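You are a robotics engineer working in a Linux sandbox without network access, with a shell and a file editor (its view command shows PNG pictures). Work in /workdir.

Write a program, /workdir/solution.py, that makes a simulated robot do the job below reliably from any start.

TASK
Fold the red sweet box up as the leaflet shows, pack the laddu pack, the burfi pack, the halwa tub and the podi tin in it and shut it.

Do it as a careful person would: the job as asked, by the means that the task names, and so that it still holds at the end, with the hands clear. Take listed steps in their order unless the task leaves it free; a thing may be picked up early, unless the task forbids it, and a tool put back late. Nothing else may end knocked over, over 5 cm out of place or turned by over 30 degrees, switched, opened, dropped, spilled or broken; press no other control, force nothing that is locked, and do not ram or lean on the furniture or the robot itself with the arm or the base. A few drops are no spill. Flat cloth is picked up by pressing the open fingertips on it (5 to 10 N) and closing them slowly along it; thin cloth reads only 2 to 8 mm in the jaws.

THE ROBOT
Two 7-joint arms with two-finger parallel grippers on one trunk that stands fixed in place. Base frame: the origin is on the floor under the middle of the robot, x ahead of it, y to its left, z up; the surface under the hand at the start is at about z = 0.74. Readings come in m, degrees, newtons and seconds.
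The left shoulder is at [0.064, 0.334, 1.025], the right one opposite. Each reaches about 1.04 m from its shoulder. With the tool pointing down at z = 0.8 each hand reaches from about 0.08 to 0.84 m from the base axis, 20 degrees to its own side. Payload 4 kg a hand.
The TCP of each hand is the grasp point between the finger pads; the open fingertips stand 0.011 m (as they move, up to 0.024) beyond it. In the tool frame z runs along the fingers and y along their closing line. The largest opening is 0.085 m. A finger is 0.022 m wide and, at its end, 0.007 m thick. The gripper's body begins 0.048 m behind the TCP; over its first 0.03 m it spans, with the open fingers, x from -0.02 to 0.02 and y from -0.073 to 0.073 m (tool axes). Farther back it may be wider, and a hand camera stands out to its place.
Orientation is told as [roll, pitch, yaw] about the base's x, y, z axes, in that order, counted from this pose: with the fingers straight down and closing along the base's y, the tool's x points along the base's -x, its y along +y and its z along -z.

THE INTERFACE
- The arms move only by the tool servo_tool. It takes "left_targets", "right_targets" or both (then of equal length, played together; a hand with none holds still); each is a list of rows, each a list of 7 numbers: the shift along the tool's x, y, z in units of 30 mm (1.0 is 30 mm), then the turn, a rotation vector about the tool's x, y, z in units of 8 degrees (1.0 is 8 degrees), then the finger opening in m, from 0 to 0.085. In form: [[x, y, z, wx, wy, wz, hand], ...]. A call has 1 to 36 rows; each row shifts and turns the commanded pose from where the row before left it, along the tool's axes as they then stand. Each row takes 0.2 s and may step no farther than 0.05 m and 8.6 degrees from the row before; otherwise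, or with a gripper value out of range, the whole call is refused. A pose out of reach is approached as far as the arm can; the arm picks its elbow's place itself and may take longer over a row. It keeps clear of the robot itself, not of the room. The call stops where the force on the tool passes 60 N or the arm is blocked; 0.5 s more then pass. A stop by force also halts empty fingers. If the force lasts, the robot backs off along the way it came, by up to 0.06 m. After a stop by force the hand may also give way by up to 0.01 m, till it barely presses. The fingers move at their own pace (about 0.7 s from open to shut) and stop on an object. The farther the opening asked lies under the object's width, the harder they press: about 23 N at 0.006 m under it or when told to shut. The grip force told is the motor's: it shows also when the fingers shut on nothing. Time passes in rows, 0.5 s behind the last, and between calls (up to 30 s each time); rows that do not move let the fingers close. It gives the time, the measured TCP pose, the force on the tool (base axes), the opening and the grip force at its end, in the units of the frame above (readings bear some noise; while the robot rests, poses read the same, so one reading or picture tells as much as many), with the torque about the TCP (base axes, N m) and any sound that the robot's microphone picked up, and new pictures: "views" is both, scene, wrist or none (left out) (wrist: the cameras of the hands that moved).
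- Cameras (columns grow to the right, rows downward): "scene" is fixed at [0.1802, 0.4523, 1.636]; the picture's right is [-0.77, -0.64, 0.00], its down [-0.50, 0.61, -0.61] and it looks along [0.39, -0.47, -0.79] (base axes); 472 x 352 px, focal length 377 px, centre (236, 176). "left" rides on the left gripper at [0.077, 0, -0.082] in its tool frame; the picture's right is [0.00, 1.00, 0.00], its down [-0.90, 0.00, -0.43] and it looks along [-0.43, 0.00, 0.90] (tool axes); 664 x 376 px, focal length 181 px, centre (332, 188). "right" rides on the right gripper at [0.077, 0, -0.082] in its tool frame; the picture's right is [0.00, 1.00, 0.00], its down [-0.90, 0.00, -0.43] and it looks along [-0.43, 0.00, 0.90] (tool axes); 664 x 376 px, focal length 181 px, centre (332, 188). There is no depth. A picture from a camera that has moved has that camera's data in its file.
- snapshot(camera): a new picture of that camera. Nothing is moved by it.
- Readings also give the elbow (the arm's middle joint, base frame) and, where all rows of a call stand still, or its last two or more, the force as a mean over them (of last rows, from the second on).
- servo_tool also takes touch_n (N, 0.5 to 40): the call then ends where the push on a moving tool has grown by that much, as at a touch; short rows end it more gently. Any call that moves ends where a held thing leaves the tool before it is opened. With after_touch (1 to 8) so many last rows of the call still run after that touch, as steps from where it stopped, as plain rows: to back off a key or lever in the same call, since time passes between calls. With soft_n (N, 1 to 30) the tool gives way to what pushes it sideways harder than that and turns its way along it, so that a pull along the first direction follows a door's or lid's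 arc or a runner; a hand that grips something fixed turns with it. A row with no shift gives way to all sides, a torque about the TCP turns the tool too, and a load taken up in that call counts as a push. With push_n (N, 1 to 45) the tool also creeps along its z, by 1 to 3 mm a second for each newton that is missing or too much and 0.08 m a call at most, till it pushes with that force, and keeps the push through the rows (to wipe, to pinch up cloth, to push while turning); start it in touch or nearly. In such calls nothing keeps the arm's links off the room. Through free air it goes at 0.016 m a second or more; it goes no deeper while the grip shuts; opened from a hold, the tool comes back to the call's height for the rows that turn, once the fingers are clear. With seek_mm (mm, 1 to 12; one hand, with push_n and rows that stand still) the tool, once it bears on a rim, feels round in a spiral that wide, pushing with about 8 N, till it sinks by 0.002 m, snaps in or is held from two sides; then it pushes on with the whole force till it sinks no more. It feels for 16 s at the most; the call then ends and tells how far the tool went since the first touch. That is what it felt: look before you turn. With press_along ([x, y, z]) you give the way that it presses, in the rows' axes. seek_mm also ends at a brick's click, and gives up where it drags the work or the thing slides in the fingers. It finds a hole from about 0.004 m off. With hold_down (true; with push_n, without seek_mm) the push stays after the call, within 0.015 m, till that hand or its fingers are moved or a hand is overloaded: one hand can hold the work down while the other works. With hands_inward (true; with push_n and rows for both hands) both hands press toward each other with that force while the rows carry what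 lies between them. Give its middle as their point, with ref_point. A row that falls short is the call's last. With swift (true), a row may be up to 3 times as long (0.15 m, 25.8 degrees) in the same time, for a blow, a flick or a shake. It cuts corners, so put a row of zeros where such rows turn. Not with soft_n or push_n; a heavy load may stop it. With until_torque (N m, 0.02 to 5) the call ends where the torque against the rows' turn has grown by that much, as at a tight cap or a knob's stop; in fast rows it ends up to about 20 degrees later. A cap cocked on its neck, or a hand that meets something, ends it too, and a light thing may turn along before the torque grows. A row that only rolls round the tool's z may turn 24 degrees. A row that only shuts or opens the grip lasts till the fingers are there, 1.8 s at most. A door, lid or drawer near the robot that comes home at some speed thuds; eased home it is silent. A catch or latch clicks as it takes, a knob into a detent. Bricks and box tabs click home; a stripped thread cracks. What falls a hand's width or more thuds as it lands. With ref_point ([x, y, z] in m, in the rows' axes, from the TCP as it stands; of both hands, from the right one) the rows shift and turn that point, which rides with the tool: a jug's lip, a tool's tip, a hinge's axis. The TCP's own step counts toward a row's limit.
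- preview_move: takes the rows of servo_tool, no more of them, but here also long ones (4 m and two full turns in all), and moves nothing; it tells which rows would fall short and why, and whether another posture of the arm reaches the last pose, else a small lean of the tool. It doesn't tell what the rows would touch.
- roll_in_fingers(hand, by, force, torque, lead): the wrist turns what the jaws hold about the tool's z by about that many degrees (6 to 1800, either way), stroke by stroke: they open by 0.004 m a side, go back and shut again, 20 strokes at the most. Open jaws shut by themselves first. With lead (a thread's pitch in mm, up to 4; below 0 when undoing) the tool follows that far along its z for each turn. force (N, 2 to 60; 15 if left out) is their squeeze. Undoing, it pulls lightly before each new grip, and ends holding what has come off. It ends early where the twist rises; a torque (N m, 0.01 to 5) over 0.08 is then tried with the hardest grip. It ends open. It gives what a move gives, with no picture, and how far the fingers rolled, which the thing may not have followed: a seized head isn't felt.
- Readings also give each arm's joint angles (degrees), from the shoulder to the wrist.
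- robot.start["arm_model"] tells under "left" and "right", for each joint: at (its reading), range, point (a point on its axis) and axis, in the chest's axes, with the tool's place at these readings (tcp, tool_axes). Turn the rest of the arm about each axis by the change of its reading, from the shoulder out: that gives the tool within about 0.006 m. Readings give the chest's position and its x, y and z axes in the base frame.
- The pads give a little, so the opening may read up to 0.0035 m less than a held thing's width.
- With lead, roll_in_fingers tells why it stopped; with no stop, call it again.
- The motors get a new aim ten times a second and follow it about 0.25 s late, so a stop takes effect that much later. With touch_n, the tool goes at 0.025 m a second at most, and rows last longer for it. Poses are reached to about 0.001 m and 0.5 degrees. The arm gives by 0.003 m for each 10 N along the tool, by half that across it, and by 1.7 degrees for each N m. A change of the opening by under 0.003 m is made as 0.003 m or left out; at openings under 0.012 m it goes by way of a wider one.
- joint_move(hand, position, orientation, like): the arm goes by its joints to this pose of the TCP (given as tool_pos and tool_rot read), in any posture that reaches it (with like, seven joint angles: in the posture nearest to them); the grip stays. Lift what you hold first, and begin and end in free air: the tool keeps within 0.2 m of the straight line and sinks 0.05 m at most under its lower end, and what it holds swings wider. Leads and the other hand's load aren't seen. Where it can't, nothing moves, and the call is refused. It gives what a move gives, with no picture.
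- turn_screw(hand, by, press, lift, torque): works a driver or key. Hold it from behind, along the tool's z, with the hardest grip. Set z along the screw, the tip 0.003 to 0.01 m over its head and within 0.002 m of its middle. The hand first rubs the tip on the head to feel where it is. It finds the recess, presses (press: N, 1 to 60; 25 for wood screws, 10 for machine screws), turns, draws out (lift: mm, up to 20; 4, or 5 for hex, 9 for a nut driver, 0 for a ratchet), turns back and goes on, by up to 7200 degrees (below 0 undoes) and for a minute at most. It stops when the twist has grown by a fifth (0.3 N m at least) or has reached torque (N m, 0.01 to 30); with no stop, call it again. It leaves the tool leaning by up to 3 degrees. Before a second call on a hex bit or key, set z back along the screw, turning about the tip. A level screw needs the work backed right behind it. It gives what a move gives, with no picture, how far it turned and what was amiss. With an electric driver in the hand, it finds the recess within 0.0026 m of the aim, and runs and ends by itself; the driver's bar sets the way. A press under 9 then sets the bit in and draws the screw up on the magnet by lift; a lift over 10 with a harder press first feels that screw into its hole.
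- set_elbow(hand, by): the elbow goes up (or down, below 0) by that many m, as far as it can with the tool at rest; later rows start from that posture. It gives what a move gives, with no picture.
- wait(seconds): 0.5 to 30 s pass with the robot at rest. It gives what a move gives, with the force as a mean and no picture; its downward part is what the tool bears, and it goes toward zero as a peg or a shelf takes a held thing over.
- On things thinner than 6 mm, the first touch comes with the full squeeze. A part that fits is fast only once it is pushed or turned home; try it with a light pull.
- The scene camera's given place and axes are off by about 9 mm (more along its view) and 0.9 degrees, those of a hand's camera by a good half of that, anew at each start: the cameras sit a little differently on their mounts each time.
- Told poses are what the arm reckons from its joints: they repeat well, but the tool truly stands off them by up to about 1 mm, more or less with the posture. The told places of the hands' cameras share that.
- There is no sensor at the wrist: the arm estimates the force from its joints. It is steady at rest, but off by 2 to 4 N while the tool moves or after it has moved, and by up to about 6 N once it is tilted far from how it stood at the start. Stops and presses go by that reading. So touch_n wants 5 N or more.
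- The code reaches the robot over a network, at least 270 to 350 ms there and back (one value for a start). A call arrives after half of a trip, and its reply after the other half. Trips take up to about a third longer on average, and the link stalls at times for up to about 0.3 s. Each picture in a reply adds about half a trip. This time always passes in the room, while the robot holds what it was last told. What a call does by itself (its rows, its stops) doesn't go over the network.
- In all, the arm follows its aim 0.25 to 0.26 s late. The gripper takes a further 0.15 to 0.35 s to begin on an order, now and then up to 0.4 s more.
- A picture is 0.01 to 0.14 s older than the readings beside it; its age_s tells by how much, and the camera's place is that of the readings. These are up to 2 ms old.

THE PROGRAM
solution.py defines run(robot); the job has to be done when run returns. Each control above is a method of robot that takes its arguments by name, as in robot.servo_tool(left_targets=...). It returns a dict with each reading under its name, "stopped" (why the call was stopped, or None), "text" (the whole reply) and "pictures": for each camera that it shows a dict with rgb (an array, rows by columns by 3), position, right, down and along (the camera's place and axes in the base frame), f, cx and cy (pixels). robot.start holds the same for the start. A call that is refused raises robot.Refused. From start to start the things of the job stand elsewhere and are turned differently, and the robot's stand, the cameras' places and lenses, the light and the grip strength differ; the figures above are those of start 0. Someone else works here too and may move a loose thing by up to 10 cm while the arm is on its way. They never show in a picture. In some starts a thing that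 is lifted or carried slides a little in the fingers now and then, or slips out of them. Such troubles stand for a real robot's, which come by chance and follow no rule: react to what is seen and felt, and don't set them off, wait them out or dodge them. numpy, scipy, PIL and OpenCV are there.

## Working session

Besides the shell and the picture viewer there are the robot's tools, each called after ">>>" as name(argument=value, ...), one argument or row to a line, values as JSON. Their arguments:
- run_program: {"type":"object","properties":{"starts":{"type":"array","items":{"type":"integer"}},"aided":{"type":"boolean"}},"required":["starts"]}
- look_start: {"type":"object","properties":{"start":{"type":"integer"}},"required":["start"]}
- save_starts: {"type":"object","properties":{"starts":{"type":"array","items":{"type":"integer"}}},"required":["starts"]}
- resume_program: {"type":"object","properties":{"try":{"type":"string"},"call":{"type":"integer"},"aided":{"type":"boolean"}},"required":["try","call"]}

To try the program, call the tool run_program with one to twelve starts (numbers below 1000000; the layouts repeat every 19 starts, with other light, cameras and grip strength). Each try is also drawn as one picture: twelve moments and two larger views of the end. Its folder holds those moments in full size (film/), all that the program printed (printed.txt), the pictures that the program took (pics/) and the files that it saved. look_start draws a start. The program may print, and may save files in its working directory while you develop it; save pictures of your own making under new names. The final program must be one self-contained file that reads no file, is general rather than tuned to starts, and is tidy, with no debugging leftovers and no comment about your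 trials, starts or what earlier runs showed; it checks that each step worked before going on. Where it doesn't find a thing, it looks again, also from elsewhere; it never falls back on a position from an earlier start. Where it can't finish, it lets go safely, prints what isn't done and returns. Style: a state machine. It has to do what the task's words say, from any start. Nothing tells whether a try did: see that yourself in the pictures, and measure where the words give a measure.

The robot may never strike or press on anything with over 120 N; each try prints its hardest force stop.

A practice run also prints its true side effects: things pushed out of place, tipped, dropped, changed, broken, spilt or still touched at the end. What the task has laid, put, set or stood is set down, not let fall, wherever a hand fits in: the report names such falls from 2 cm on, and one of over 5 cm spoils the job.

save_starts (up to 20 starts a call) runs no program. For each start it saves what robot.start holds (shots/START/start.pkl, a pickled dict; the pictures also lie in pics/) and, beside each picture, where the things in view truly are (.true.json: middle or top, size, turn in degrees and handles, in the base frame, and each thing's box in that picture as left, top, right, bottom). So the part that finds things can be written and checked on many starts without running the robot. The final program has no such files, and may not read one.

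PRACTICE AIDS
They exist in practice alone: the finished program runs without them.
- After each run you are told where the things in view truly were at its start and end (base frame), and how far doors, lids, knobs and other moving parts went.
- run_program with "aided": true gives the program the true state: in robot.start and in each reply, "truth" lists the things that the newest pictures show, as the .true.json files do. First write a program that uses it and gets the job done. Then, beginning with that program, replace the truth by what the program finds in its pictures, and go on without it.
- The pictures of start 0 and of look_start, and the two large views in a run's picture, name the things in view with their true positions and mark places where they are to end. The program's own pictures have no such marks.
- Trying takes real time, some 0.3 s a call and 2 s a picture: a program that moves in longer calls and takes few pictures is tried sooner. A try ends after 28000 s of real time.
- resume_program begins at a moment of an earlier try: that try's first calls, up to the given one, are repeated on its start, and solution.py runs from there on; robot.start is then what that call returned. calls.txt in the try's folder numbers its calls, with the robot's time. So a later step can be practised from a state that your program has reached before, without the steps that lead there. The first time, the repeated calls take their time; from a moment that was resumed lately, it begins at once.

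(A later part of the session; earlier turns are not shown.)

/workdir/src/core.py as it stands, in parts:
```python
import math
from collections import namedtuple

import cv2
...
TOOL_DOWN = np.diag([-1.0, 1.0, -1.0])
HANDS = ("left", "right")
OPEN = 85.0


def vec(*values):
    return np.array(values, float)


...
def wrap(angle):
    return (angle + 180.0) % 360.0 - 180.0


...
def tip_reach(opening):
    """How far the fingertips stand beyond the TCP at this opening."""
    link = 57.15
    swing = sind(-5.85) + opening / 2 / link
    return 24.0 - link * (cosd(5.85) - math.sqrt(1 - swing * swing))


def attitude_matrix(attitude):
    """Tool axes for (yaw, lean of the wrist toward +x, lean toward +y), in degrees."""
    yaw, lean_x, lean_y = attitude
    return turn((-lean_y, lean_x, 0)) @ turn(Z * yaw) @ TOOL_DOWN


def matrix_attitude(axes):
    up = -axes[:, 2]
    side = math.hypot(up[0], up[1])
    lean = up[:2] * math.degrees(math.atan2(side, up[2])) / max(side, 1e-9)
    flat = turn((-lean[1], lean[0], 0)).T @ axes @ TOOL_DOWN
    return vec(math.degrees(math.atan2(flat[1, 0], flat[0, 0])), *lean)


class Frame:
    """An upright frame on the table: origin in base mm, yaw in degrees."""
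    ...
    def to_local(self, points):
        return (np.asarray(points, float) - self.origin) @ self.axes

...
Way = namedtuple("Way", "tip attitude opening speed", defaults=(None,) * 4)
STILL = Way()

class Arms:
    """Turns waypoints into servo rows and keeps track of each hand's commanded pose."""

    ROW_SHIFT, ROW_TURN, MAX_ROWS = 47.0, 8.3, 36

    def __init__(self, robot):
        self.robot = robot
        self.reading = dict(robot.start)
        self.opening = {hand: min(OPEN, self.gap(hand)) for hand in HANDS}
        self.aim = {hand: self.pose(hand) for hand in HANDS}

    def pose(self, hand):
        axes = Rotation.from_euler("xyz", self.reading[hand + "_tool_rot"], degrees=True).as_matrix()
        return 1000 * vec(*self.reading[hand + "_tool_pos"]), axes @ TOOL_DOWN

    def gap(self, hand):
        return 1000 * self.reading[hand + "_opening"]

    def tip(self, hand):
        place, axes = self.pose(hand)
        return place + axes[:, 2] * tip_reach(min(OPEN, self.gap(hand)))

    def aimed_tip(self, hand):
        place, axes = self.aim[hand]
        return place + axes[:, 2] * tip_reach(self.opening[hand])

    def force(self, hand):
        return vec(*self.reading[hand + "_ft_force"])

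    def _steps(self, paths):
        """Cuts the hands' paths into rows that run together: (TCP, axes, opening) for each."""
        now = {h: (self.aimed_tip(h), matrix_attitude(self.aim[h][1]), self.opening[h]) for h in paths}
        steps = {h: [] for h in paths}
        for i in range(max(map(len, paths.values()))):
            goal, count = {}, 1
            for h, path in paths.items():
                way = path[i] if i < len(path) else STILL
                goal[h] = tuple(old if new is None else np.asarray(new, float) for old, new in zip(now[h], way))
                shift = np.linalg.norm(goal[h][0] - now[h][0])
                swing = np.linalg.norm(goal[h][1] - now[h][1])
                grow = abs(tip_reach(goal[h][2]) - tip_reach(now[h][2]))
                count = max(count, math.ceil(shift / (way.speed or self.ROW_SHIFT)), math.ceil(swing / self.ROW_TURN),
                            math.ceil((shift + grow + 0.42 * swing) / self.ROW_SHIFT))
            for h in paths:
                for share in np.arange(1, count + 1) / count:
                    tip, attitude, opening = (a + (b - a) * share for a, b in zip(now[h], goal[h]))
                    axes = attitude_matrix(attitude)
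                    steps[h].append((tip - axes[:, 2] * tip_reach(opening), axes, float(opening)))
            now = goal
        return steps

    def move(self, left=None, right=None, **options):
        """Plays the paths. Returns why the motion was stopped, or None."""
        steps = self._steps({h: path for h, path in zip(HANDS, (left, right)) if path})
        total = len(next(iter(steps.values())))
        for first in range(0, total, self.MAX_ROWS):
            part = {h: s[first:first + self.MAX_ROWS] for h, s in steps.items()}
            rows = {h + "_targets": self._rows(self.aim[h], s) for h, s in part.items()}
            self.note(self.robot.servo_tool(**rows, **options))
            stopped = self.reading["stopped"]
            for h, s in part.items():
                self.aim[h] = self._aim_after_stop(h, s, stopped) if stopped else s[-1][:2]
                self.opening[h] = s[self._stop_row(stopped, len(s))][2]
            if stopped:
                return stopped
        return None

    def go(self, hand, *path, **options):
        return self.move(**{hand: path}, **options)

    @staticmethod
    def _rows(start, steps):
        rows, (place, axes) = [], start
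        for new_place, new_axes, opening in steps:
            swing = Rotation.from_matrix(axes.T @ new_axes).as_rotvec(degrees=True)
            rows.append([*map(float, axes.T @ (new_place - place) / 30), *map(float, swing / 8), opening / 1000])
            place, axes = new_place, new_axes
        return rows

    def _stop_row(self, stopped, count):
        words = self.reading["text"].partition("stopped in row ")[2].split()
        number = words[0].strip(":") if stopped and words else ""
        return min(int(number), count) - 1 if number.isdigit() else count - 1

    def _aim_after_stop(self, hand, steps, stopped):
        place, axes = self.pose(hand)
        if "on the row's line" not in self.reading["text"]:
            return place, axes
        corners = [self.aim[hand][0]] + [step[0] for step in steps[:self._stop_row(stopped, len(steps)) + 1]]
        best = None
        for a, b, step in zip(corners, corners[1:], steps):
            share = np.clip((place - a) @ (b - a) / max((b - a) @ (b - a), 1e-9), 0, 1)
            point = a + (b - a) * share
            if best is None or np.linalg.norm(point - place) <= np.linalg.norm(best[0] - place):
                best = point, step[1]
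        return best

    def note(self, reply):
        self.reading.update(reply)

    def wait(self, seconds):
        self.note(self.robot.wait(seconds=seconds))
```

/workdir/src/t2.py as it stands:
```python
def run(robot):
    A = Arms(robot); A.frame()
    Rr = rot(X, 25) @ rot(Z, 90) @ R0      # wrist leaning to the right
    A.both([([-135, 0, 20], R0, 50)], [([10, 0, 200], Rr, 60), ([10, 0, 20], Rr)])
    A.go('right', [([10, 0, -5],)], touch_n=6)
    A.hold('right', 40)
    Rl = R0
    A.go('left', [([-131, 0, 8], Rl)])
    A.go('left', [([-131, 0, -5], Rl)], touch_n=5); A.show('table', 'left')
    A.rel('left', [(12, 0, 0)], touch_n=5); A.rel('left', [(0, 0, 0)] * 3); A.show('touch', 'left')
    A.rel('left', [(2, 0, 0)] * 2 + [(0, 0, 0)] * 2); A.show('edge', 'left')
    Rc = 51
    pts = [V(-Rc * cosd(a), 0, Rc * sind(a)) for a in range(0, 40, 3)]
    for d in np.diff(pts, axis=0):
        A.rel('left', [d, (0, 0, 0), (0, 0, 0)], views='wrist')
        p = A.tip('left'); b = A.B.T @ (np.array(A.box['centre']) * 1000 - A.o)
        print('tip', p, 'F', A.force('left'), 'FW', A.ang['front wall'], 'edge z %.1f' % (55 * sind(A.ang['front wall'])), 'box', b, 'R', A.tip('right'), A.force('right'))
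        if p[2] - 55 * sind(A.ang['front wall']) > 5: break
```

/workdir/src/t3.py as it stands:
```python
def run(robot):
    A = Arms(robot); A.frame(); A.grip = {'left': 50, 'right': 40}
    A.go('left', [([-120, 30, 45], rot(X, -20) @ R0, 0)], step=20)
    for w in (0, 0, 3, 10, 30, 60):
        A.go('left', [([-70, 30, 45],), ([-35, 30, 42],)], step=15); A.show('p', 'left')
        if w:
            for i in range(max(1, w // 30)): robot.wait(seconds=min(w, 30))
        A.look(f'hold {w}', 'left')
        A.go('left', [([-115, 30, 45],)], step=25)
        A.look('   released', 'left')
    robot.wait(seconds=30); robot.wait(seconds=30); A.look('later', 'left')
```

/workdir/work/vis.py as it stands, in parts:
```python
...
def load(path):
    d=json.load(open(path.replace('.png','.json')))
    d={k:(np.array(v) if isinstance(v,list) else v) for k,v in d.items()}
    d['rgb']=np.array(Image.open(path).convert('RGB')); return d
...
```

View /workdir/work/leaf.png

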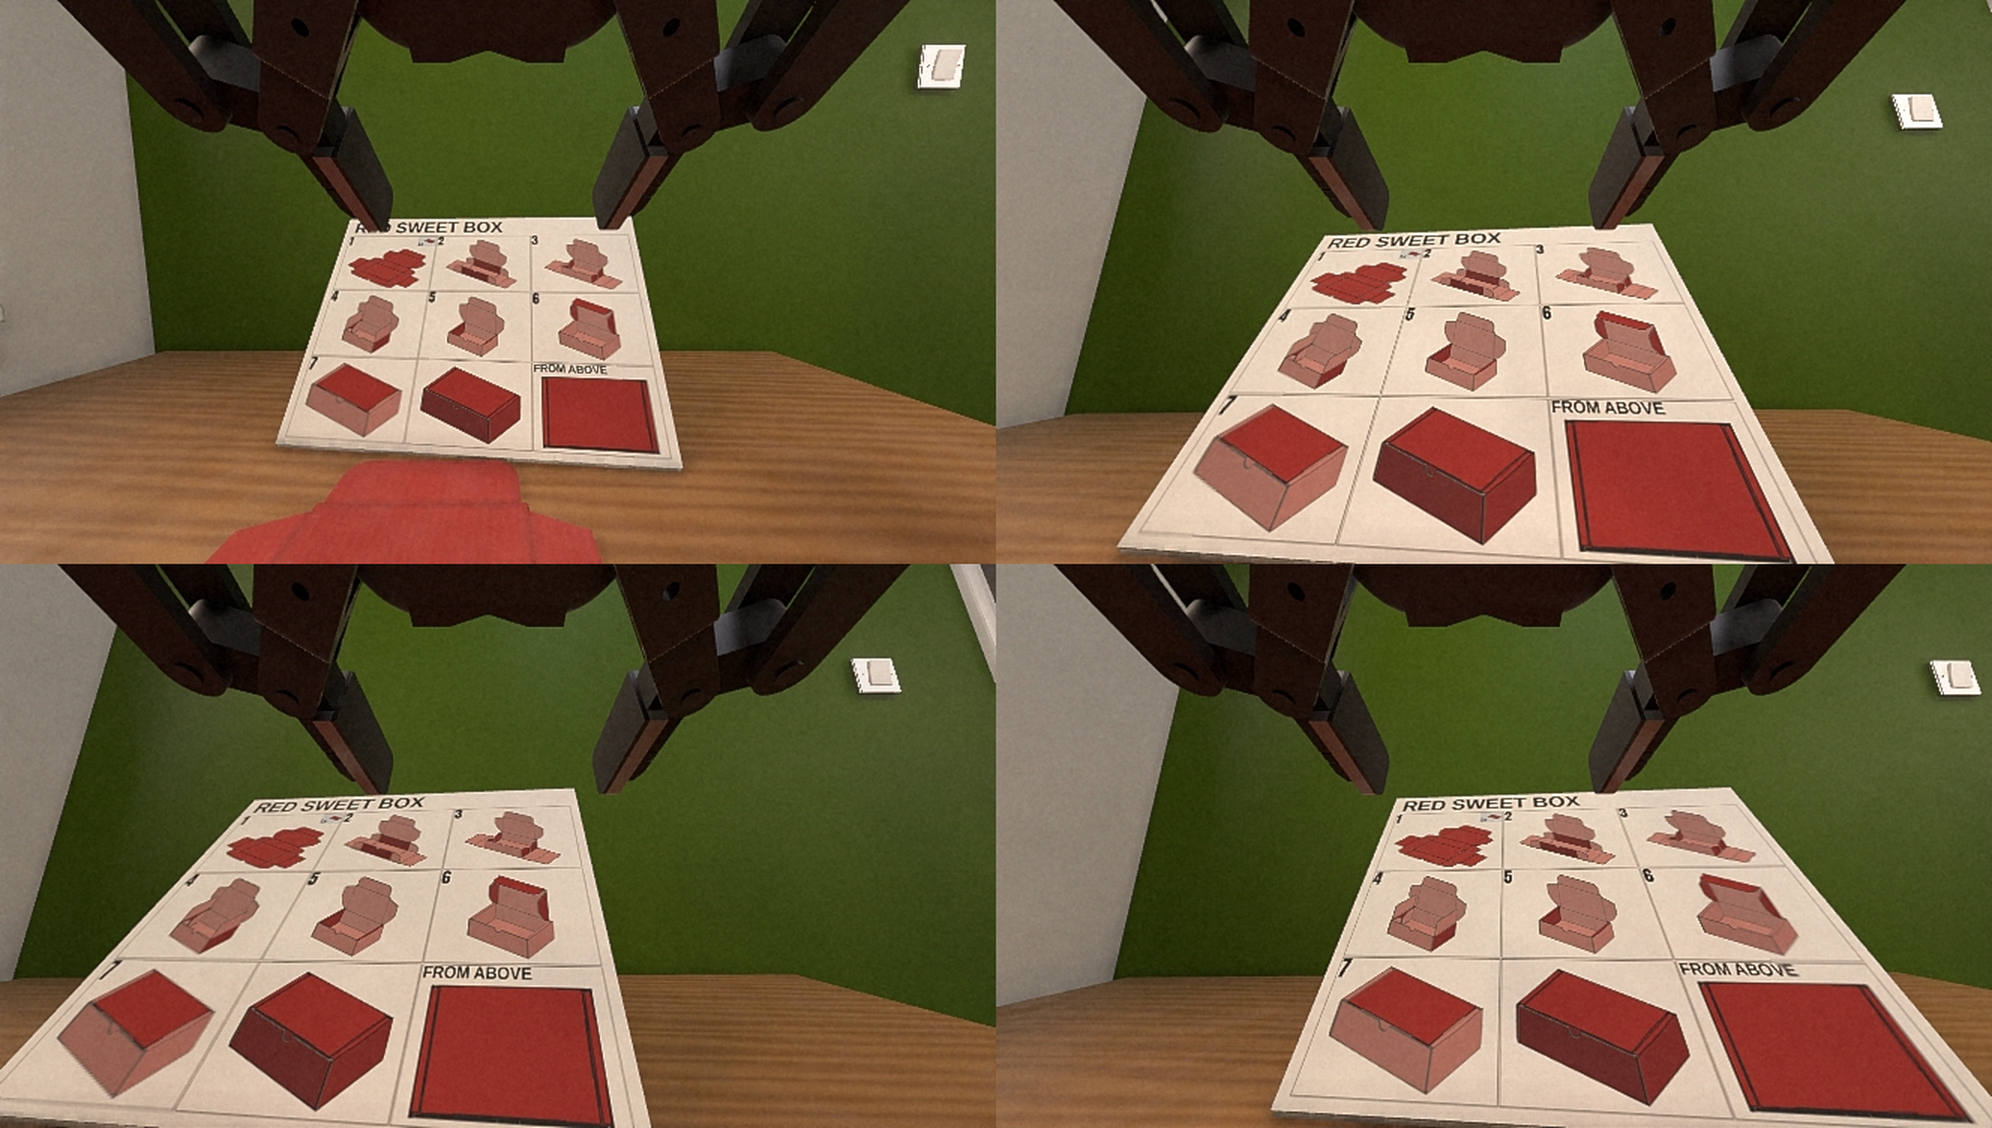

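View /workdir/work/maps.png

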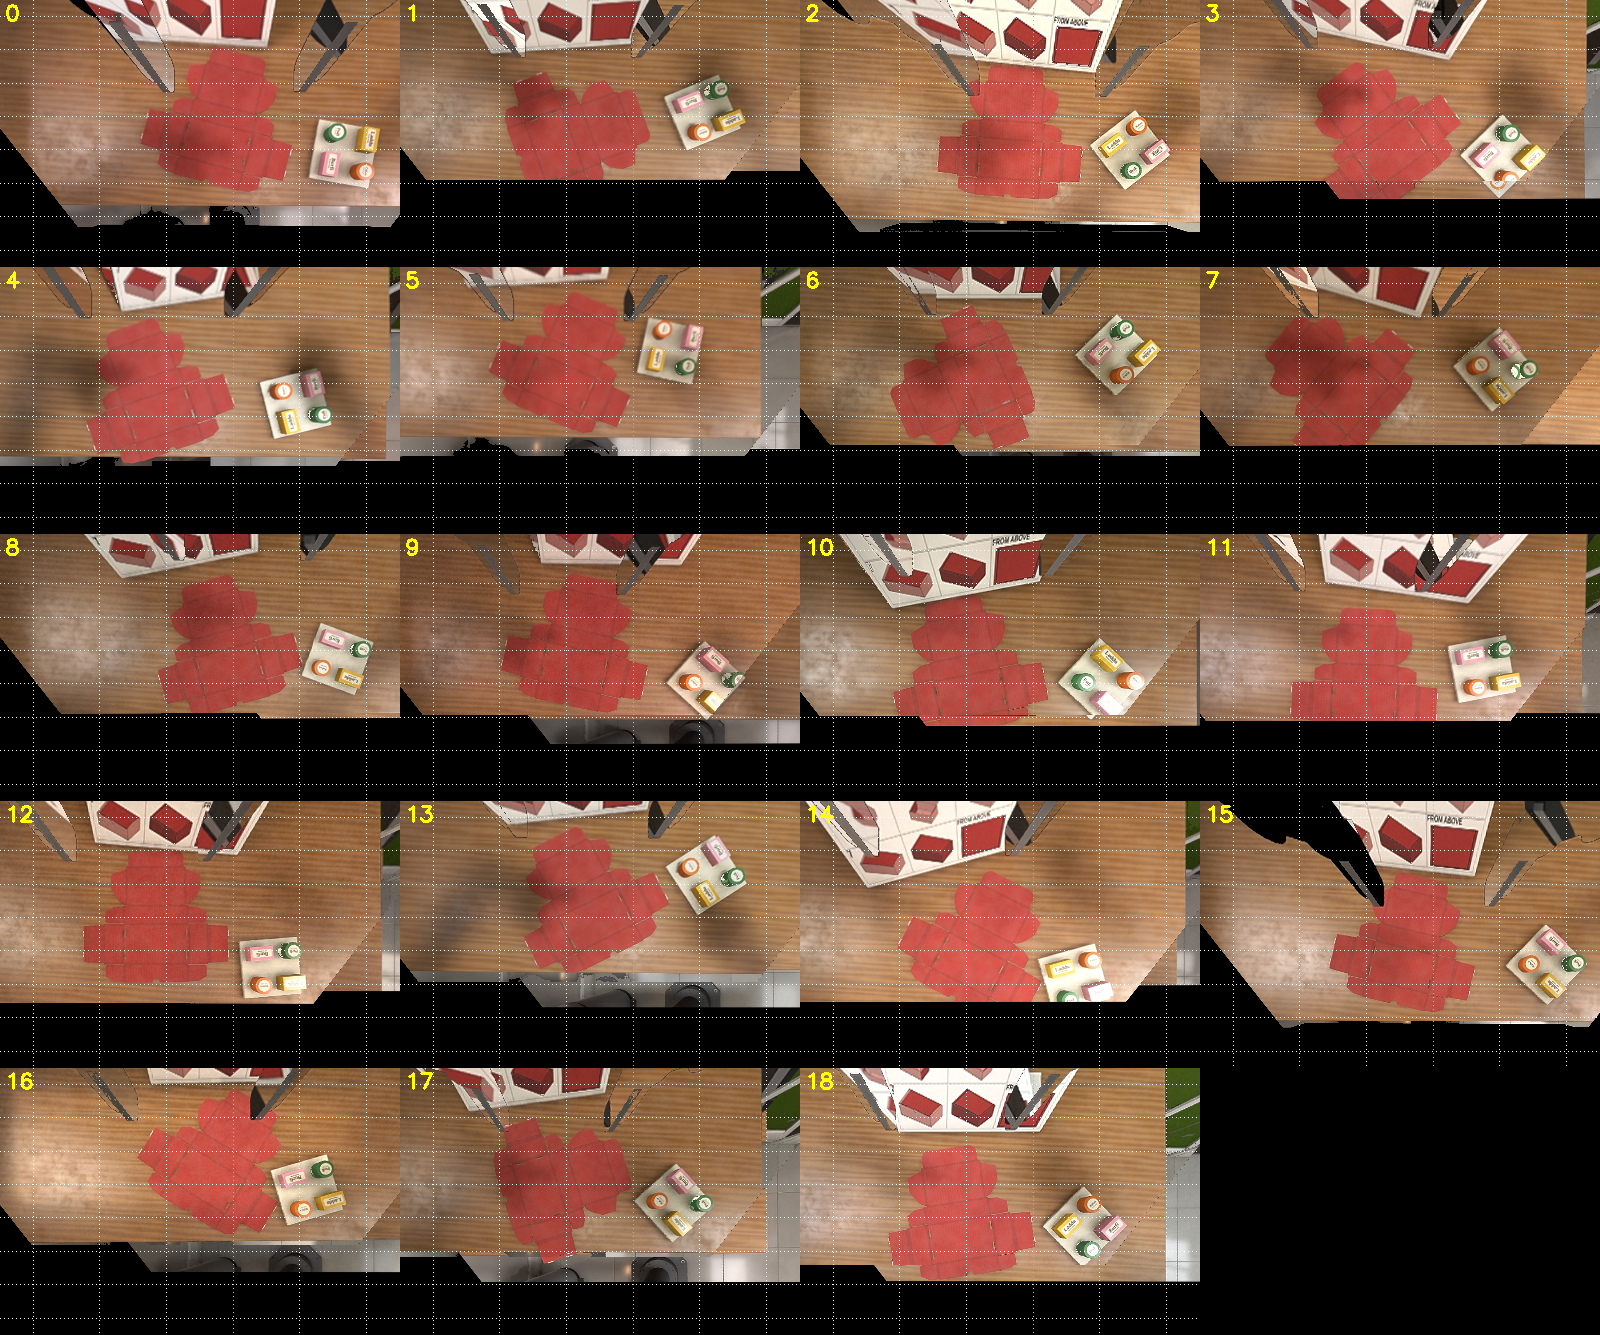

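View /workdir/runs/011_start12/film.png

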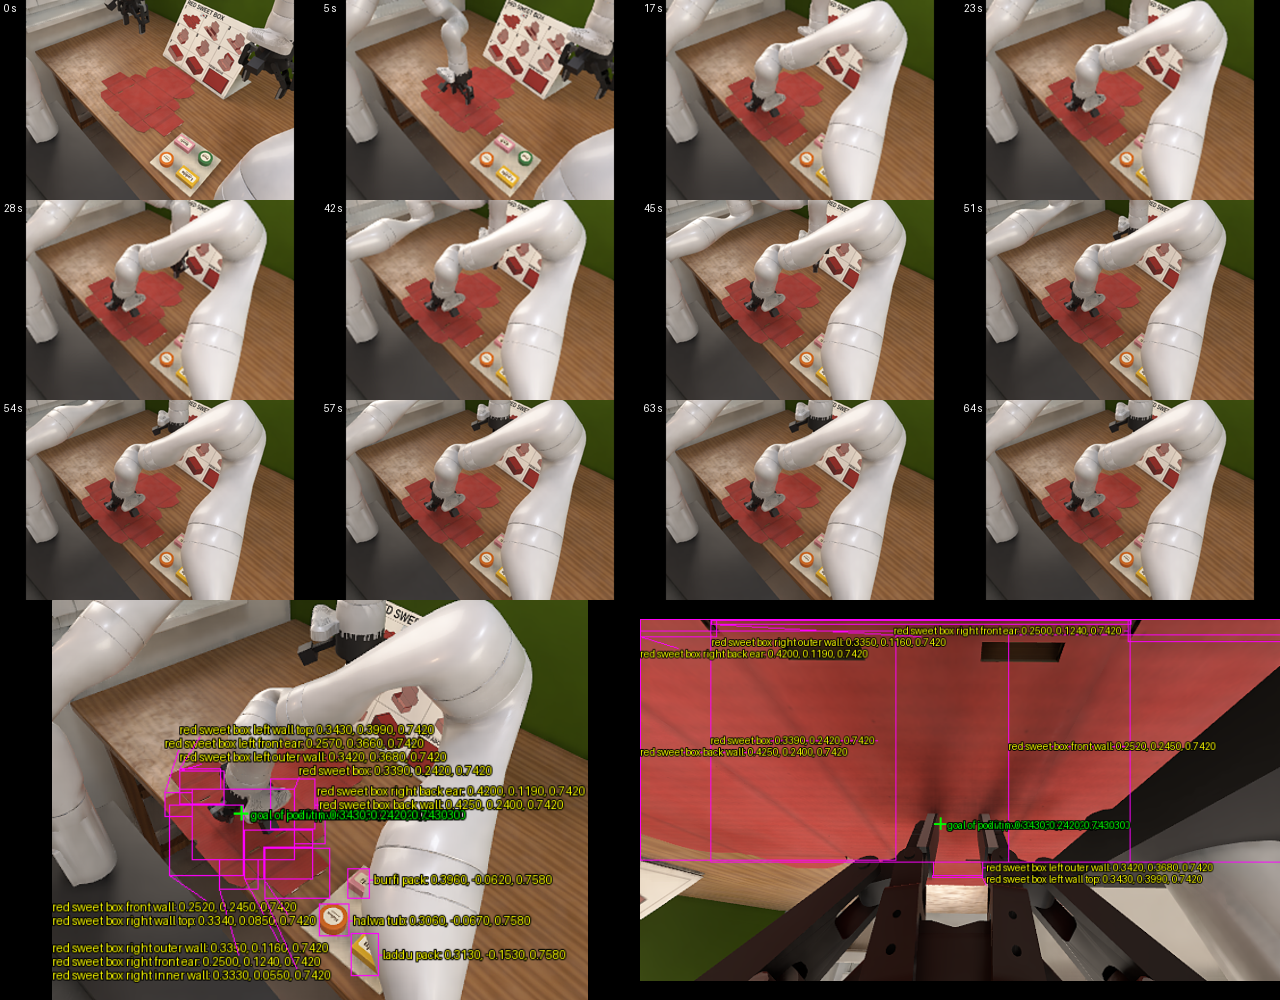

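```bash
cd /workdir && python3 -c "
import pickle,numpy as np
for n in (0,2,12):
    s=pickle.load(open(f'shots/{n}/start.pkl','rb'))
    print(n, s['left_joint angles'], s['right_joint angles'], s['left_tool_pos'], s['right_tool_pos'], s['left_tool_rot'], s['right_tool_rot'])
s=pickle.load(open('shots/0/start.pkl','rb'))
print(list(s))
for h in ('left','right'):
    print(h, s['arm_model'][h])
for n in range(19):
    s=pickle.load(open(f'shots/{n}/start.pkl','rb'))
    print(n, s['left_tool_pos'], s['left_joint angles'][-1], s['right_tool_pos'], s['right_joint angles'][-1], s['chest position'], s['left_tool_rot'], s['right_tool_rot'])
"; head -c 1500 runs/011_start12/calls.txt
```

```text
0 [41.0, 22.6, -7.4, 86.1, 3.0, 71.4, 131.1] [-1.4, 24.4, 37.6, 81.8, -14.9, 78.8, -140.5] [0.3766, -0.0004, 1.0041] [0.4797, -0.5315, 1.0344] [0.0, 0.0, 0.0] [0.0, 0.0, 0.1]
2 [43.1, 20.7, -4.1, 81.2, 1.5, 78.1, 132.7] [27.2, 18.8, 58.3, 91.5, -16.2, 78.8, -147.0] [0.3758, 0.0018, 1.0449] [0.4513, -0.4351, 1.0493] [-0.1, -0.1, 0.0] [0.0, 0.0, 0.1]
12 [-36.0, 26.6, -65.3, 88.8, 24.5, 80.3, 149.1] [-13.3, 29.1, -49.3, 77.6, 21.8, 83.0, 145.0] [0.4655, 0.2803, 1.044] [0.5056, -0.1996, 1.0493] [0.1, -0.1, -0.2] [0.0, 0.0, 0.0]
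['stopped', 'text', 'clock', 'left_tool_pos', 'left_tool_rot', 'left_ft_force', 'left_ft_torque', 'left_opening', 'left_finger_force', 'left_joint angles', 'left_elbow', 'right_tool_pos', 'right_tool_rot', 'right_ft_force', 'right_ft_torque', 'right_opening', 'right_finger_force', 'right_joint angles', 'right_elbow', 'chest position', 'chest axes', 'pictures', 'arm_model']
left {'at': [41.05, 22.65, -7.4, 86.14, 3.01, 71.38, 131.14], 'range': [[-175.0, 175.0], [-126.0, 126.0], [-175.0, 175.0], [2.0, 145.0], [-175.0, 175.0], [-117.0, 117.0], [-175.0, 175.0]], 'point': [[0.06, 0.33, -0.1284], [0.0635, 0.3341, 0.0], [0.1288, 0.2857, 0.1942], [0.1852, 0.2282, 0.3886], [0.3105, 0.0752, 0.3225], [0.3764, -0.0005, 0.2887], [0.3764, -0.0006, 0.1212]], 'axis': [[0.0, 0.0, -1.0], [0.6567, 0.7541, 0.0], [0.2904, -0.2529, 0.9229], [0.7408, 0.6699, -0.0496], [0.6238, -0.7135, -0.3189], [0.7529, 0.6582, 0.0002], [0.0003, -0.0001, -1.0]], 'slides': [False, False, False, False, False, False, False], 'tcp': [0.3764, -0.0007, -0.0208], 'tool_axes': [[-1.0, -0.0003, -0.0003], [-0.0003, 1.0, -0.0001], [0.0003, -0.0001, -1.0]]}
right {'at': [-1.44, 24.41, 37.57, 81.75, -14.89, 78.82, -140.49], 'range': [[-175.0, 175.0], [-126.0, 126.0], [-175.0, 175.0], [2.0, 145.0], [-175.0, 175.0], [-117.0, 117.0], [-175.0, 175.0]], 'point': [[0.06, -0.33, -0.1284], [0.0599, -0.3354, 0.0], [0.1466, -0.3439, 0.1916], [0.2372, -0.3412, 0.3816], [0.3989, -0.466, 0.3396], [0.4793, -0.5318, 0.3191], [0.4795, -0.5317, 0.1517]], 'axis': [[0.0, 0.0, 1.0], [0.0251, 0.9997, 0.0], [-0.4131, 0.0104, -0.9106], [0.575, 0.7784, -0.2519], [-0.7582, 0.6226, 0.1935], [0.6347, 0.7728, 0.0002], [-0.0004, 0.0001, 1.0]], 'slides': [False, False, False, False, False, False, False], 'tcp': [0.4795, -0.5317, 0.0096], 'tool_axes':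 [[-1.0, -0.002, -0.0004], [-0.002, 1.0, -0.0001], [0.0004, -0.0001, -1.0]]}
0 [0.3766, -0.0004, 1.0041] 131.1 [0.4797, -0.5315, 1.0344] -140.5 [-0.0, -0.0001, 1.0248] [0.0, 0.0, 0.0] [0.0, 0.0, 0.1]
1 [0.5134, 0.177, 0.9886] 143.9 [0.5355, -0.256, 0.9771] 145.8 [0.0002, -0.0001, 1.025] [0.0, 0.0, 0.0] [0.0, 0.0, 0.0]
2 [0.3758, 0.0018, 1.0449] 132.7 [0.4513, -0.4351, 1.0493] -147.0 [-0.0001, -0.0, 1.0248] [-0.1, -0.1, 0.0] [0.0, 0.0, 0.1]
3 [0.5114, 0.1849, 0.9978] 141.0 [0.4801, -0.2547, 1.054] 138.8 [-0.0, 0.0002, 1.0247] [0.0, -0.1, 0.1] [0.0, -0.1, 0.1]
4 [0.4828, 0.249, 1.0664] 163.1 [0.4884, -0.2399, 1.0377] 142.4 [0.0001, 0.0001, 1.0247] [0.0, 0.0, 0.0] [-0.1, -0.1, 0.0]
5 [0.5069, 0.1954, 1.0488] 150.6 [0.5162, -0.17, 1.0186] 144.9 [-0.0001, 0.0, 1.0247] [0.0, 0.0, 0.0] [0.0, 0.0, 0.0]
6 [0.5229, 0.1484, 1.0001] 143.3 [0.4881, -0.2402, 0.9941] 142.7 [0.0, 0.0001, 1.025] [0.0, 0.0, 0.0] [0.0, -0.1, 0.0]
7 [0.5138, 0.1785, 0.9816] 143.0 [0.5164, -0.1669, 0.9785] 141.2 [-0.0001, 0.0001, 1.0248] [0.1, 0.0, 0.0] [0.1, 0.1, -0.1]
8 [0.5428, -0.0307, 1.0644] 140.3 [0.4971, -0.5255, 0.9838] -138.5 [-0.0001, -0.0, 1.0248] [0.0, 0.0, 0.1] [0.0, 0.0, 0.0]
9 [0.5058, 0.1995, 0.9787] 149.1 [0.4529, -0.2998, 1.0653] 140.6 [-0.0002, -0.0001, 1.0248] [0.0, 0.0, 0.1] [0.0, 0.0, 0.1]
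10 [0.5106, 0.1861, 0.9952] 145.5 [0.5006, -0.211, 1.0515] 146.1 [0.0, 0.0, 1.0248] [0.1, 0.0, 0.0] [0.0, 0.0, 0.0]
11 [0.4927, 0.2295, 0.9951] 143.5 [0.5135, -0.1782, 0.9858] 140.8 [-0.0, 0.0001, 1.0248] [0.0, 0.0, 0.0] [0.0, 0.0, 0.0]
12 [0.4655, 0.2803, 1.044] 149.1 [0.5056, -0.1996, 1.0493] 145.0 [0.0001, -0.0001, 1.0248] [0.1, -0.1, -0.2] [0.0, 0.0, 0.0]
13 [0.5259, 0.1372, 1.032] 141.7 [0.4635, -0.2836, 1.0687] 141.2 [-0.0002, 0.0001, 1.0248] [0.0, 0.0, 0.1] [0.0, 0.0, 0.0]
14 [0.475, 0.2644, 1.0579] 164.0 [0.5169, -0.1665, 1.0438] 144.7 [-0.0, -0.0002, 1.0248] [0.0, 0.0, 0.0] [0.1, -0.1, 0.1]
15 [0.3758, -0.0041, 0.9973] 132.1 [0.5109, -0.569, 0.9873] -136.9 [0.0001, 0.0001, 1.0246] [0.0, 0.0, 0.0] [0.0, 0.0, 0.0]
16 [0.5307, 0.1174, 1.0193] 141.4 [0.4626, -0.2854, 1.0506] 138.3 [0.0001, 0.0001, 1.0248] [0.0, 0.0, 0.0] [0.0, 0.0, 0.0]
17 [0.4897, 0.2355, 1.001] 150.3 [0.4443, -0.1159, 1.0788] 143.5 [0.0, -0.0001, 1.0248] [0.0, 0.0, 0.0] [0.0, 0.0, 0.0]
18 [0.47, 0.2714, 1.0137] 143.2 [0.443, -0.1233, 1.0769] 142.6 [0.0, -0.0001, 1.0247] [-0.1, 0.0, 0.0] [0.0, 0.0, 0.0]
1 2.1 s servo_tool
2 3.9 s servo_tool
3 5.3 s servo_tool
4 6.8 s servo_tool
5 9.0 s servo_tool
6 10.3 s servo_tool
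7 10.6 s snapshot
8 15.2 s servo_tool
9 17.0 s servo_tool
10 19.8 s servo_tool
11 22.6 s servo_tool
12 25.0 s servo_tool
13 26.6 s servo_tool
14 28.4 s servo_tool
15 30.1 s servo_tool
16 34.4 s servo_tool
17 34.8 s snapshot
18 37.4 s wait
19 38.6 s servo_tool
20 39.0 s snapshot
21 42.2 s servo_tool
22 43.9 s servo_tool
23 44.2 s snapshot
24 44.8 s snapshot
25 46.9 s servo_tool
26 47.2 s snapshot
27 47.8 s snapshot
28 49.8 s servo_tool
29 50.2 s snapshot
30 50.8 s snapshot
31 52.9 s servo_tool
32 53.3 s snapshot
33 53.8 s snapshot
34 56.2 s servo_tool
35 56.5 s snapshot
36 57.0 s snapshot
37 59.3 s servo_tool
38 59.6 s snapshot
39 60.2 s snapshot
40 62.4 s servo_tool
41 62.8 s snapshot
42 63.3 s snapshot
```

```bash
cd /workdir/src && mkdir -p old && mv base0.py dev.py t1.py t2.py t3.py t4.py old/ && cp core.py old/core1.py && python3 - <<'EOF'
s=open('core.py').read()
head=s[:s.index('class Arms:')]
arms='''class Arms:
    """Turns waypoints into servo rows and keeps track of each hand's commanded pose."""

    ROW_SHIFT, ROW_TURN, MAX_ROWS = 47.0, 8.3, 36

    def __init__(self, robot):
        self.robot = robot
        self.reading = dict(robot.start)
        self.aim = {}
        for hand in HANDS:
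            self.resync(hand, opening=min(OPEN, self.gap(hand)))

    def note(self, reply):
        self.reading.update(reply)

    def gap(self, hand):
        return 1000 * self.reading[hand + "_opening"]

    def force(self, hand):
        return vec(*self.reading[hand + "_ft_force"])

    def pose(self, hand):
        axes = Rotation.from_euler("xyz", self.reading[hand + "_tool_rot"], degrees=True).as_matrix()
        return 1000 * vec(*self.reading[hand + "_tool_pos"]), axes @ TOOL_DOWN

    def tip(self, hand):
        place, axes = self.pose(hand)
        return place + axes[:, 2] * tip_reach(min(OPEN, self.gap(hand)))

    def resync(self, hand, opening=None):
        """Takes the measured pose as the commanded one; its yaw is counted as the last joint is wound."""
        place, axes = self.pose(hand)
        opening = self.aim[hand].opening if opening is None else opening
        attitude = matrix_attitude(axes)
        bearing = math.degrees(math.atan2(place[1] - SIDE[hand] * SHOULDER_Y, place[0] - SHOULDER_X))
        wound = 180 + bearing - SIDE[hand] * self.reading[hand + "_joint angles"][6]
        attitude[0] = wound + wrap(attitude[0] - wound)
        self.aim[hand] = Way(place + axes[:, 2] * tip_reach(opening), attitude, opening)

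    def _steps(self, paths):
        """Cuts the hands' paths into waypoints, one for each row, that run together."""
        now = {hand: self.aim[hand] for hand in paths}
        steps = {hand: [] for hand in paths}
        for i in range(max(map(len, paths.values()))):
            goal, count = {}, 1
            for hand, path in paths.items():
                way, old = path[i] if i < len(path) else STILL, now[hand]
                new = goal[hand] = Way(*(a if b is None else np.asarray(b, float) for a, b in zip(old[:3], way)))
                shift = np.linalg.norm(new.tip - old.tip)
                swing = np.linalg.norm(new.attitude - old.attitude)
                grow = abs(tip_reach(new.opening) - tip_reach(old.opening))
                count = max(count, math.ceil(shift / (way.speed or self.ROW_SHIFT)), math.ceil(swing / self.ROW_TURN),
                            math.ceil((shift + grow + 0.42 * swing) / self.ROW_SHIFT))
            for hand in paths:
                for share in np.arange(1, count + 1) / count:
                    steps[hand].append(Way(*(a + (b - a) * share for a, b in zip(now[hand][:3], goal[hand]))))
            now = goal
        return steps

    @staticmethod
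    def _rows(start, steps):
        rows = []
        for old, new in zip([start] + steps, steps):
            axes, new_axes = attitude_matrix(old.attitude), attitude_matrix(new.attitude)
            shift = new.tip - new_axes[:, 2] * tip_reach(new.opening) - old.tip + axes[:, 2] * tip_reach(old.opening)
            swing = Rotation.from_matrix(axes.T @ new_axes).as_rotvec(degrees=True)
            rows.append([*map(float, axes.T @ shift / 30), *map(float, swing / 8), float(new.opening) / 1000])
        return rows

    def move(self, left=None, right=None, **options):
        """Plays the paths. Returns why the motion was stopped or fell short, or None."""
        steps = self._steps({hand: path for hand, path in zip(HANDS, (left, right)) if path})
        for first in range(0, len(next(iter(steps.values()))), self.MAX_ROWS):
            part = {hand: ways[first:first + self.MAX_ROWS] for hand, ways in steps.items()}
            rows = {hand + "_targets": self._rows(self.aim[hand], ways) for hand, ways in part.items()}
            self.note(self.robot.servo_tool(**rows, **options))
            trouble = self.reading["stopped"] or ("out of reach" if "out of reach" in self.reading["text"] else None)
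            row = re.search(r"stopped in row (\\d+)", self.reading["text"])
            for hand, ways in part.items():
                self.aim[hand] = ways[min(int(row[1]), len(ways)) - 1 if row else -1]
                if trouble or "push_n" in options:
                    self.resync(hand)
            if trouble:
                return trouble
        return None

    def go(self, hand, *path, **options):
        return self.move(**{hand: path}, **options)

    def reach(self, hand, *path):
        """Follows a path that ends in free air, and corrects the hand's pose there. Tells whether it arrived."""
        trouble = self.go(hand, *path)
        goal = Way(*(next((way[i] for way in path[::-1] if way[i] is not None), self.aim[hand][i]) for i in range(3)))
        for _ in range(3):
            if trouble and "reach" not in trouble:
                return False
            aimed = self.aim[hand]
            self.resync(hand)
            if (np.linalg.norm(self.aim[hand].tip - goal.tip) < 1.3
                    and np.linalg.norm(self.aim[hand].attitude - goal.attitude) < 1.0):
                self.aim[hand] = aimed
                return True
            trouble = self.go(hand, goal, STILL)
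        return False

    def touch(self, hand, shift, newtons=6):
        """Feels along the shift. Returns where the fingertips met something, or None."""
        stopped = self.go(hand, Way(self.aim[hand].tip + shift), touch_n=newtons)
        return self.tip(hand) if stopped else None

    def press(self, hand, newtons, *path, keep=False):
        """Presses straight down with this force, along the path if there is one."""
        down = attitude_matrix(self.aim[hand].attitude).T @ -Z
        options = dict(hold_down=True) if keep else {}
        return self.go(hand, *(path or (STILL,) * 3), push_n=newtons, press_along=list(map(float, down)), **options)

    def wait(self, seconds):
        self.note(self.robot.wait(seconds=seconds))

    def unwind(self, hand, tip, yaw):
        """Goes by the joints to an upright pose with the elbow up."""
        bearing = math.degrees(math.atan2(tip[1] - SIDE[hand] * SHOULDER_Y, tip[0] - SHOULDER_X))
        like = [-SIDE[hand] * bearing, 25, 0, 85, 0, 70, SIDE[hand] * (180 + bearing - yaw)]
        place = tip + Z * tip_reach(self.aim[hand].opening)
        self.note(self.robot.joint_move(hand=hand, position=list(map(float, place / 1000)),
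                                        orientation=[0.0, 0.0, float(wrap(yaw))], like=like))
        self.resync(hand)
'''
head=head.replace('import math\n','import math\nimport re\n').replace('OPEN = 85.0\n','SIDE = {"left": 1, "right": -1}\nSHOULDER_X, SHOULDER_Y = 62.0, 332.0\nOPEN = 85.0\n')
open('core.py','w').write(head+arms)
EOF
cat > dbg.py <<'EOF'


# ---------------------------------------------------------------- development aids
np.set_printoptions(precision=1, suppress=True, linewidth=200)


class Dev(Arms):
    def __init__(s, robot):
        s.ang = {}; s.things = {}; s.n = 0
        super().__init__(robot)
        s.note(robot.start); s.n = 0
        if 'red sweet box' not in s.things: s.snap('scene', 'left', 'right')
        s.F = s.true_frame()

    def note(s, r):
        super().note(r); s.n += 1
        for t in r.get('truth') or []:
            s.things[t['name']] = t
            if 'now' in t: s.ang[t['name'][14:]] = t['now']
        extra = [l for l in r['text'].split('\n') if not l.startswith(('clock', 'left_', 'right_', 'chest', 'left joints', 'right joints', 'stops so far', 'taken')) and 'as much as was asked' not in l and 'touch' not in l[:60]]
        if extra: print(f'   !{s.n}', ' | '.join(extra)[:220])

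    def true_frame(s):
        b = s.things['red sweet box']
        return Frame(b['centre'][0] * 1000, b['centre'][1] * 1000, 740, wrap(b['yaw'] + 90))

    def show(s, tag, h):
        F = s.F
        print(f"#{s.n} {tag} {h[0]} tip", F.to_local(s.tip(h)), 'aim', F.to_local(s.aim[h].tip), 'F', s.force(h) @ F.axes, 'g %.1f' % s.gap(h))

    def joints(s, tag):
        print(tag, [s.reading[h + '_joint angles'] for h in HANDS])

    def snap(s, *cams):
        for c in cams: s.note(s.robot.snapshot(camera=c))

    def look(s, tag, *cams, reframe=False):
        s.ang = {}
        s.snap(*cams)
        short = lambda n: ''.join(w[0] for w in n.split()).upper() if n != 'lid' else 'lid'
        b = s.things['red sweet box']
        print(f'#{s.n}', tag, 'box', s.F.to_local(np.array(b['centre']) * 1000), 'yaw %.0f' % wrap(b['yaw'] + 90 - s.F.yaw), 'tilt', b['tilt'], ' '.join(f'{short(k)}={v:.0f}' for k, v in sorted(s.ang.items()) if abs(v) > 0.5))
        if reframe: s.F = s.true_frame()

    def W(s, *a, **k): return s.F.way(*a, **k)

    def hold(s, h, at, att, n=40, above=90):
        s.reach(h, s.W((*at, above), att, 0), s.W((*at, 14)))
        s.touch(h, -Z * 16)
        s.press(h, n, keep=True)
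        s.show('hold', h)

    def release(s, h, up=100):
        s.reach(h, Way(s.aim[h].tip + Z * 25, speed=12), Way(s.aim[h].tip + Z * up))

    def drag(s, h, target, at=(10, 0), att=(180, 0, 0), n=12):
        s.reach(h, s.W((*at, 120), att, OPEN), s.W((*at, 15)))
        z = s.touch(h, -Z * 20)[2] - 740
        s.press(h, n)
        for i in range(4):
            z = s.aim[h].tip[2] - 740
            if not s.press(h, n, target.way((*at, z), att, speed=15), STILL): break
        s.show('dragged', h)
        s.release(h)
        s.F = target; s.look('dragged', h, reframe=True)
EOF
cat > t5.py <<'EOF'

def run(robot):
    A = Dev(robot)
    A.unwind('right', vec(400, -250, 1000), 270); A.joints('home')
    A.unwind('left', vec(400, 250, 1000), 180); A.joints('home')
    print(A.aim)
    A.reach('right', Way((400, 30, 1000), (270 - 180, 0, -60), 0)); A.joints('look')
    A.snap('right')
    A.reach('left', Way(None, (90, 0, 0), 0)); A.snap('right')
    A.reach('left', Way(None, (0, 0, 0), 0)); A.snap('right'); A.joints('l0')
    A.reach('right', Way((400, -250, 1000), (270, 0, 0), 0))
    A.drag('left', Frame(400, 250, 740, 0)); A.joints('dragged')
EOF
cat core.py dbg.py t5.py > ../solution.py; python3 -c "import ast;ast.parse(open('../solution.py').read())"
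```

```text
(no output)
```

>>> run_program(
  starts=[1],
  aided=true,
)

```text
start 1: the program ran to its end; ended at 44 s after 15 calls; force stops 0; side effects: none; picture: runs/012_start1/film.png
truly, at the start (base frame, m): red sweet box middle [0.418, 0.241, 0.741], turned -160.0 degrees; laddu pack middle [0.491, -0.247, 0.758], turned 113.0 degrees; red sweet box inside top [0.419, 0.237, 0.743], turned -160.0 degrees; burfi pack middle [0.542, -0.135, 0.758], turned 113.0 degrees; halwa tub middle [0.458, -0.167, 0.758], turned 113.0 degrees; podi tin middle [0.575, -0.215, 0.758], turned 113.0 degrees; draining board middle [0.516, -0.191, 0.744], turned 113.0 degrees; red sweet box left back ear middle [0.561, 0.203, 0.741], turned to 0.0 degrees (shut 90.0, open 0.0); red sweet box back wall middle [0.448, 0.16, 0.741], turned to -0.0 degrees (shut 90.0, open 0.0); red sweet box left lid wing middle [0.578, 0.116, 0.741], turned to 0.0 degrees (shut 90.0, open 0.0); red sweet box lid middle [0.477, 0.08, 0.741], turned to -0.0 degrees (shut 90.0, open 0.0); red sweet box left outer wall middle [0.536, 0.284, 0.741], turned to -0.0 degrees (shut 90.0, open 0.0); red sweet box left wall top middle [0.565, 0.295, 0.741], turned to 0.0 degrees (shut 90.0, open 0.0); red sweet box left inner wall middle [0.594, 0.305, 0.741], turned to 0.0 degrees (shut 90.0, open 0.0); red sweet box tuck flap middle [0.505, 0.004, 0.741], turned to -0.0 degrees (shut 90.0, open 0.0); red sweet box left front ear middle [0.502, 0.363, 0.741], turned to -0.0 degrees (shut 90.0, open 0.0)
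truly, at the end (base frame, m): red sweet box middle [0.418, 0.241, 0.742], turned -159.0 degrees; laddu pack middle [0.491, -0.247, 0.758], turned 113.0 degrees; red sweet box inside top [0.419, 0.238, 0.743], turned -159.0 degrees; burfi pack middle [0.542, -0.135, 0.758], turned 113.0 degrees; halwa tub middle [0.458, -0.167, 0.758], turned 113.0 degrees; podi tin middle [0.575, -0.215, 0.758], turned 113.0 degrees; red sweet box front wall middle [0.387, 0.322, 0.742], turned to 0.0 degrees (shut 90.0, open 0.0); red sweet box back wall middle [0.448, 0.16, 0.742], turned to -0.0 degrees (shut 90.0, open 0.0); red sweet box right outer wall middle [0.3, 0.197, 0.742], turned to 0.0 degrees (shut 90.0, open 0.0); red sweet box left outer wall middle [0.535, 0.286, 0.742], turned to 0.0 degrees (shut 90.0, open 0.0); red sweet box right front ear middle [0.274, 0.278, 0.742], turned to 0.0 degrees (shut 90.0, open 0.0); red sweet box left front ear middle [0.5, 0.364, 0.742], turned to 0.0 degrees (shut 90.0, open 0.0); red sweet box right back ear middle [0.335, 0.119, 0.742], turned to 0.0 degrees (shut 90.0, open 0.0); red sweet box right wall top middle [0.271, 0.186, 0.742], turned to -0.0 degrees (shut 90.0, open 0.0); red sweet box left back ear middle [0.561, 0.205, 0.742], turned to 0.0 degrees (shut 90.0, open 0.0); red sweet box left wall top middle [0.564, 0.297, 0.742], turned to -0.0 degrees (shut 90.0, open 0.0)
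truly, parts that move: red sweet box left back ear turns from 90 (shut) to 0 (open) degrees: 0 at the start, 0 to 0 on the way, 0 at the end; red sweet box back wall turns from 90 (shut) to 0 (open) degrees: -0 at the start, -0 to -0 on the way, -0 at the end; red sweet box left lid wing turns from 90 (shut) to 0 (open) degrees: 0 at the start, 0 to 0 on the way, 0 at the end; red sweet box lid turns from 90 (shut) to 0 (open) degrees: -0 at the start, -0 to -0 on the way, -0 at the end; red sweet box left outer wall turns from 90 (shut) to 0 (open) degrees: -0 at the start, -0 to -0 on the way, 0 at the end; red sweet box left wall top turns from 90 (shut) to 0 (open) degrees: 0 at the start, 0 to 0 on the way, -0 at the end; red sweet box left inner wall turns from 90 (shut) to 0 (open) degrees: 0 at the start, 0 to 0 on the way, 0 at the end; red sweet box tuck flap turns from 90 (shut) to 0 (open) degrees: -0 at the start, -0 to -0 on the way, -0 at the end
home [[-6.2, 31.4, -40.5, 82.9, 20.7, 73.4, 143.9], [7.8, 8.1, -6.0, 104.5, 1.1, 67.3, 75.9]]
home [[0.9, 8.7, -13.8, 104.1, 2.1, 67.6, -15.4], [7.8, 8.2, -6.1, 104.5, 1.1, 67.3, 76.0]]
{'left': Way(tip=array([ 399.5,  250.2, 1000.2]), attitude=array([180. ,   0.1,   0.1]), opening=85.0, speed=None), 'right': Way(tip=array([ 399.8, -250.2, 1000.1]), attitude=array([270.2,  -0.2,   0.1]), opening=85.0, speed=None)}
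look [[0.9, 8.7, -13.8, 104.1, 2.1, 67.5, -15.4], [12.0, 21.7, 0.6, 120.9, -79.3, 60.1, -43.8]]
l0 [[-15.6, 9.5, -33.2, 102.1, 5.5, 69.9, 160.9], [11.9, 21.7, 0.6, 120.9, -79.3, 60.1, -43.5]]
#13 dragged l tip [-9.4 -3.1 -0.4] aim [-9.4 -3.1 -0.4] F [ 2.4  1.4 10.4] g 88.1
   !14 stopped in row 3 (left hand): the held thing left the tool; the commanded pose is now the measured one
#15 dragged box [18. -9.  2.] yaw -69 tilt 0 
dragged [[19.5, 35.8, 9.5, 123.6, -15.6, 21.6, 2.7], [8.4, 7.8, -5.3, 102.4, 0.7, 70.2, 75.8]]
```

```bash
cd /workdir && ls runs/012_start1/pics && cat > work/sheet.py <<'EOF'
import sys
from PIL import Image
def sheet(paths,out,cols=2,scale=1.0,crop=None):
    ims=[Image.open(p).convert('RGB') for p in paths]
    if crop: ims=[i.crop(crop) for i in ims]
    ims=[i.resize((int(i.width*scale),int(i.height*scale)),Image.LANCZOS) for i in ims]
    w=max(i.width for i in ims);h=max(i.height for i in ims)
    S=Image.new('RGB',(w*cols,h*((len(ims)+cols-1)//cols)))
    for k,i in enumerate(ims): S.paste(i,(k%cols*w,k//cols*h))
    S.save(out)
if __name__=='__main__':
    sheet(sys.argv[3:],'/workdir/work/s.png',int(sys.argv[1]),float(sys.argv[2]))
EOF
python3 work/sheet.py 2 1.2 runs/012_start1/pics/00[1-9]_right.png
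```

```text
000_left.json
000_left.png
000_right.json
000_right.png
000_scene.json
000_scene.png
006_right.json
006_right.png
008_right.json
008_right.png
011_right.json
011_right.png
021_left.json
021_left.png
```

View /workdir/work/s.png

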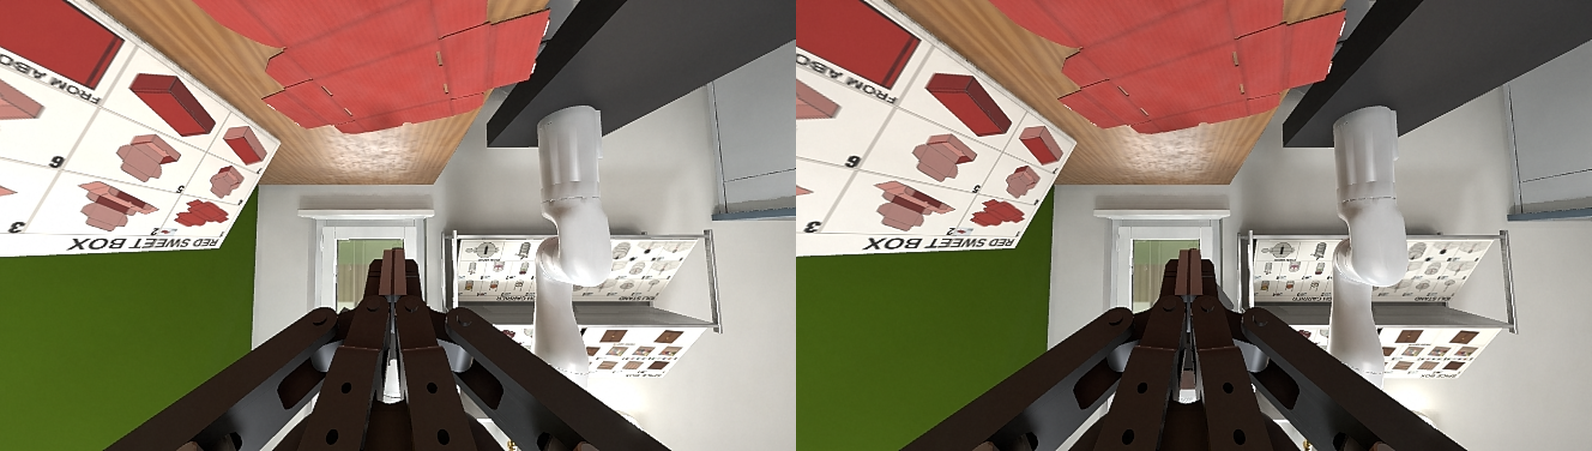

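```bash
cd /workdir && cat runs/012_start1/calls.txt | tr '\n' ';'; python3 work/sheet.py 2 1.2 runs/012_start1/film/{03,05,07,10}*.png; python3 -c "
from PIL import Image; print(Image.open('/workdir/runs/012_start1/film/'+sorted(__import__('os').listdir('/workdir/runs/012_start1/film'))[3]).size)"
```

```text
1 4.4 s joint_move;2 13.5 s joint_move;3 18.9 s servo_tool;4 19.3 s snapshot;5 22.5 s servo_tool;6 22.9 s snapshot;7 26.1 s servo_tool;8 26.5 s snapshot;9 32.1 s servo_tool;10 36.4 s servo_tool;11 38.2 s servo_tool;12 39.6 s servo_tool;13 42.5 s servo_tool;14 43.7 s servo_tool;15 44.0 s snapshot;(640, 400)
```

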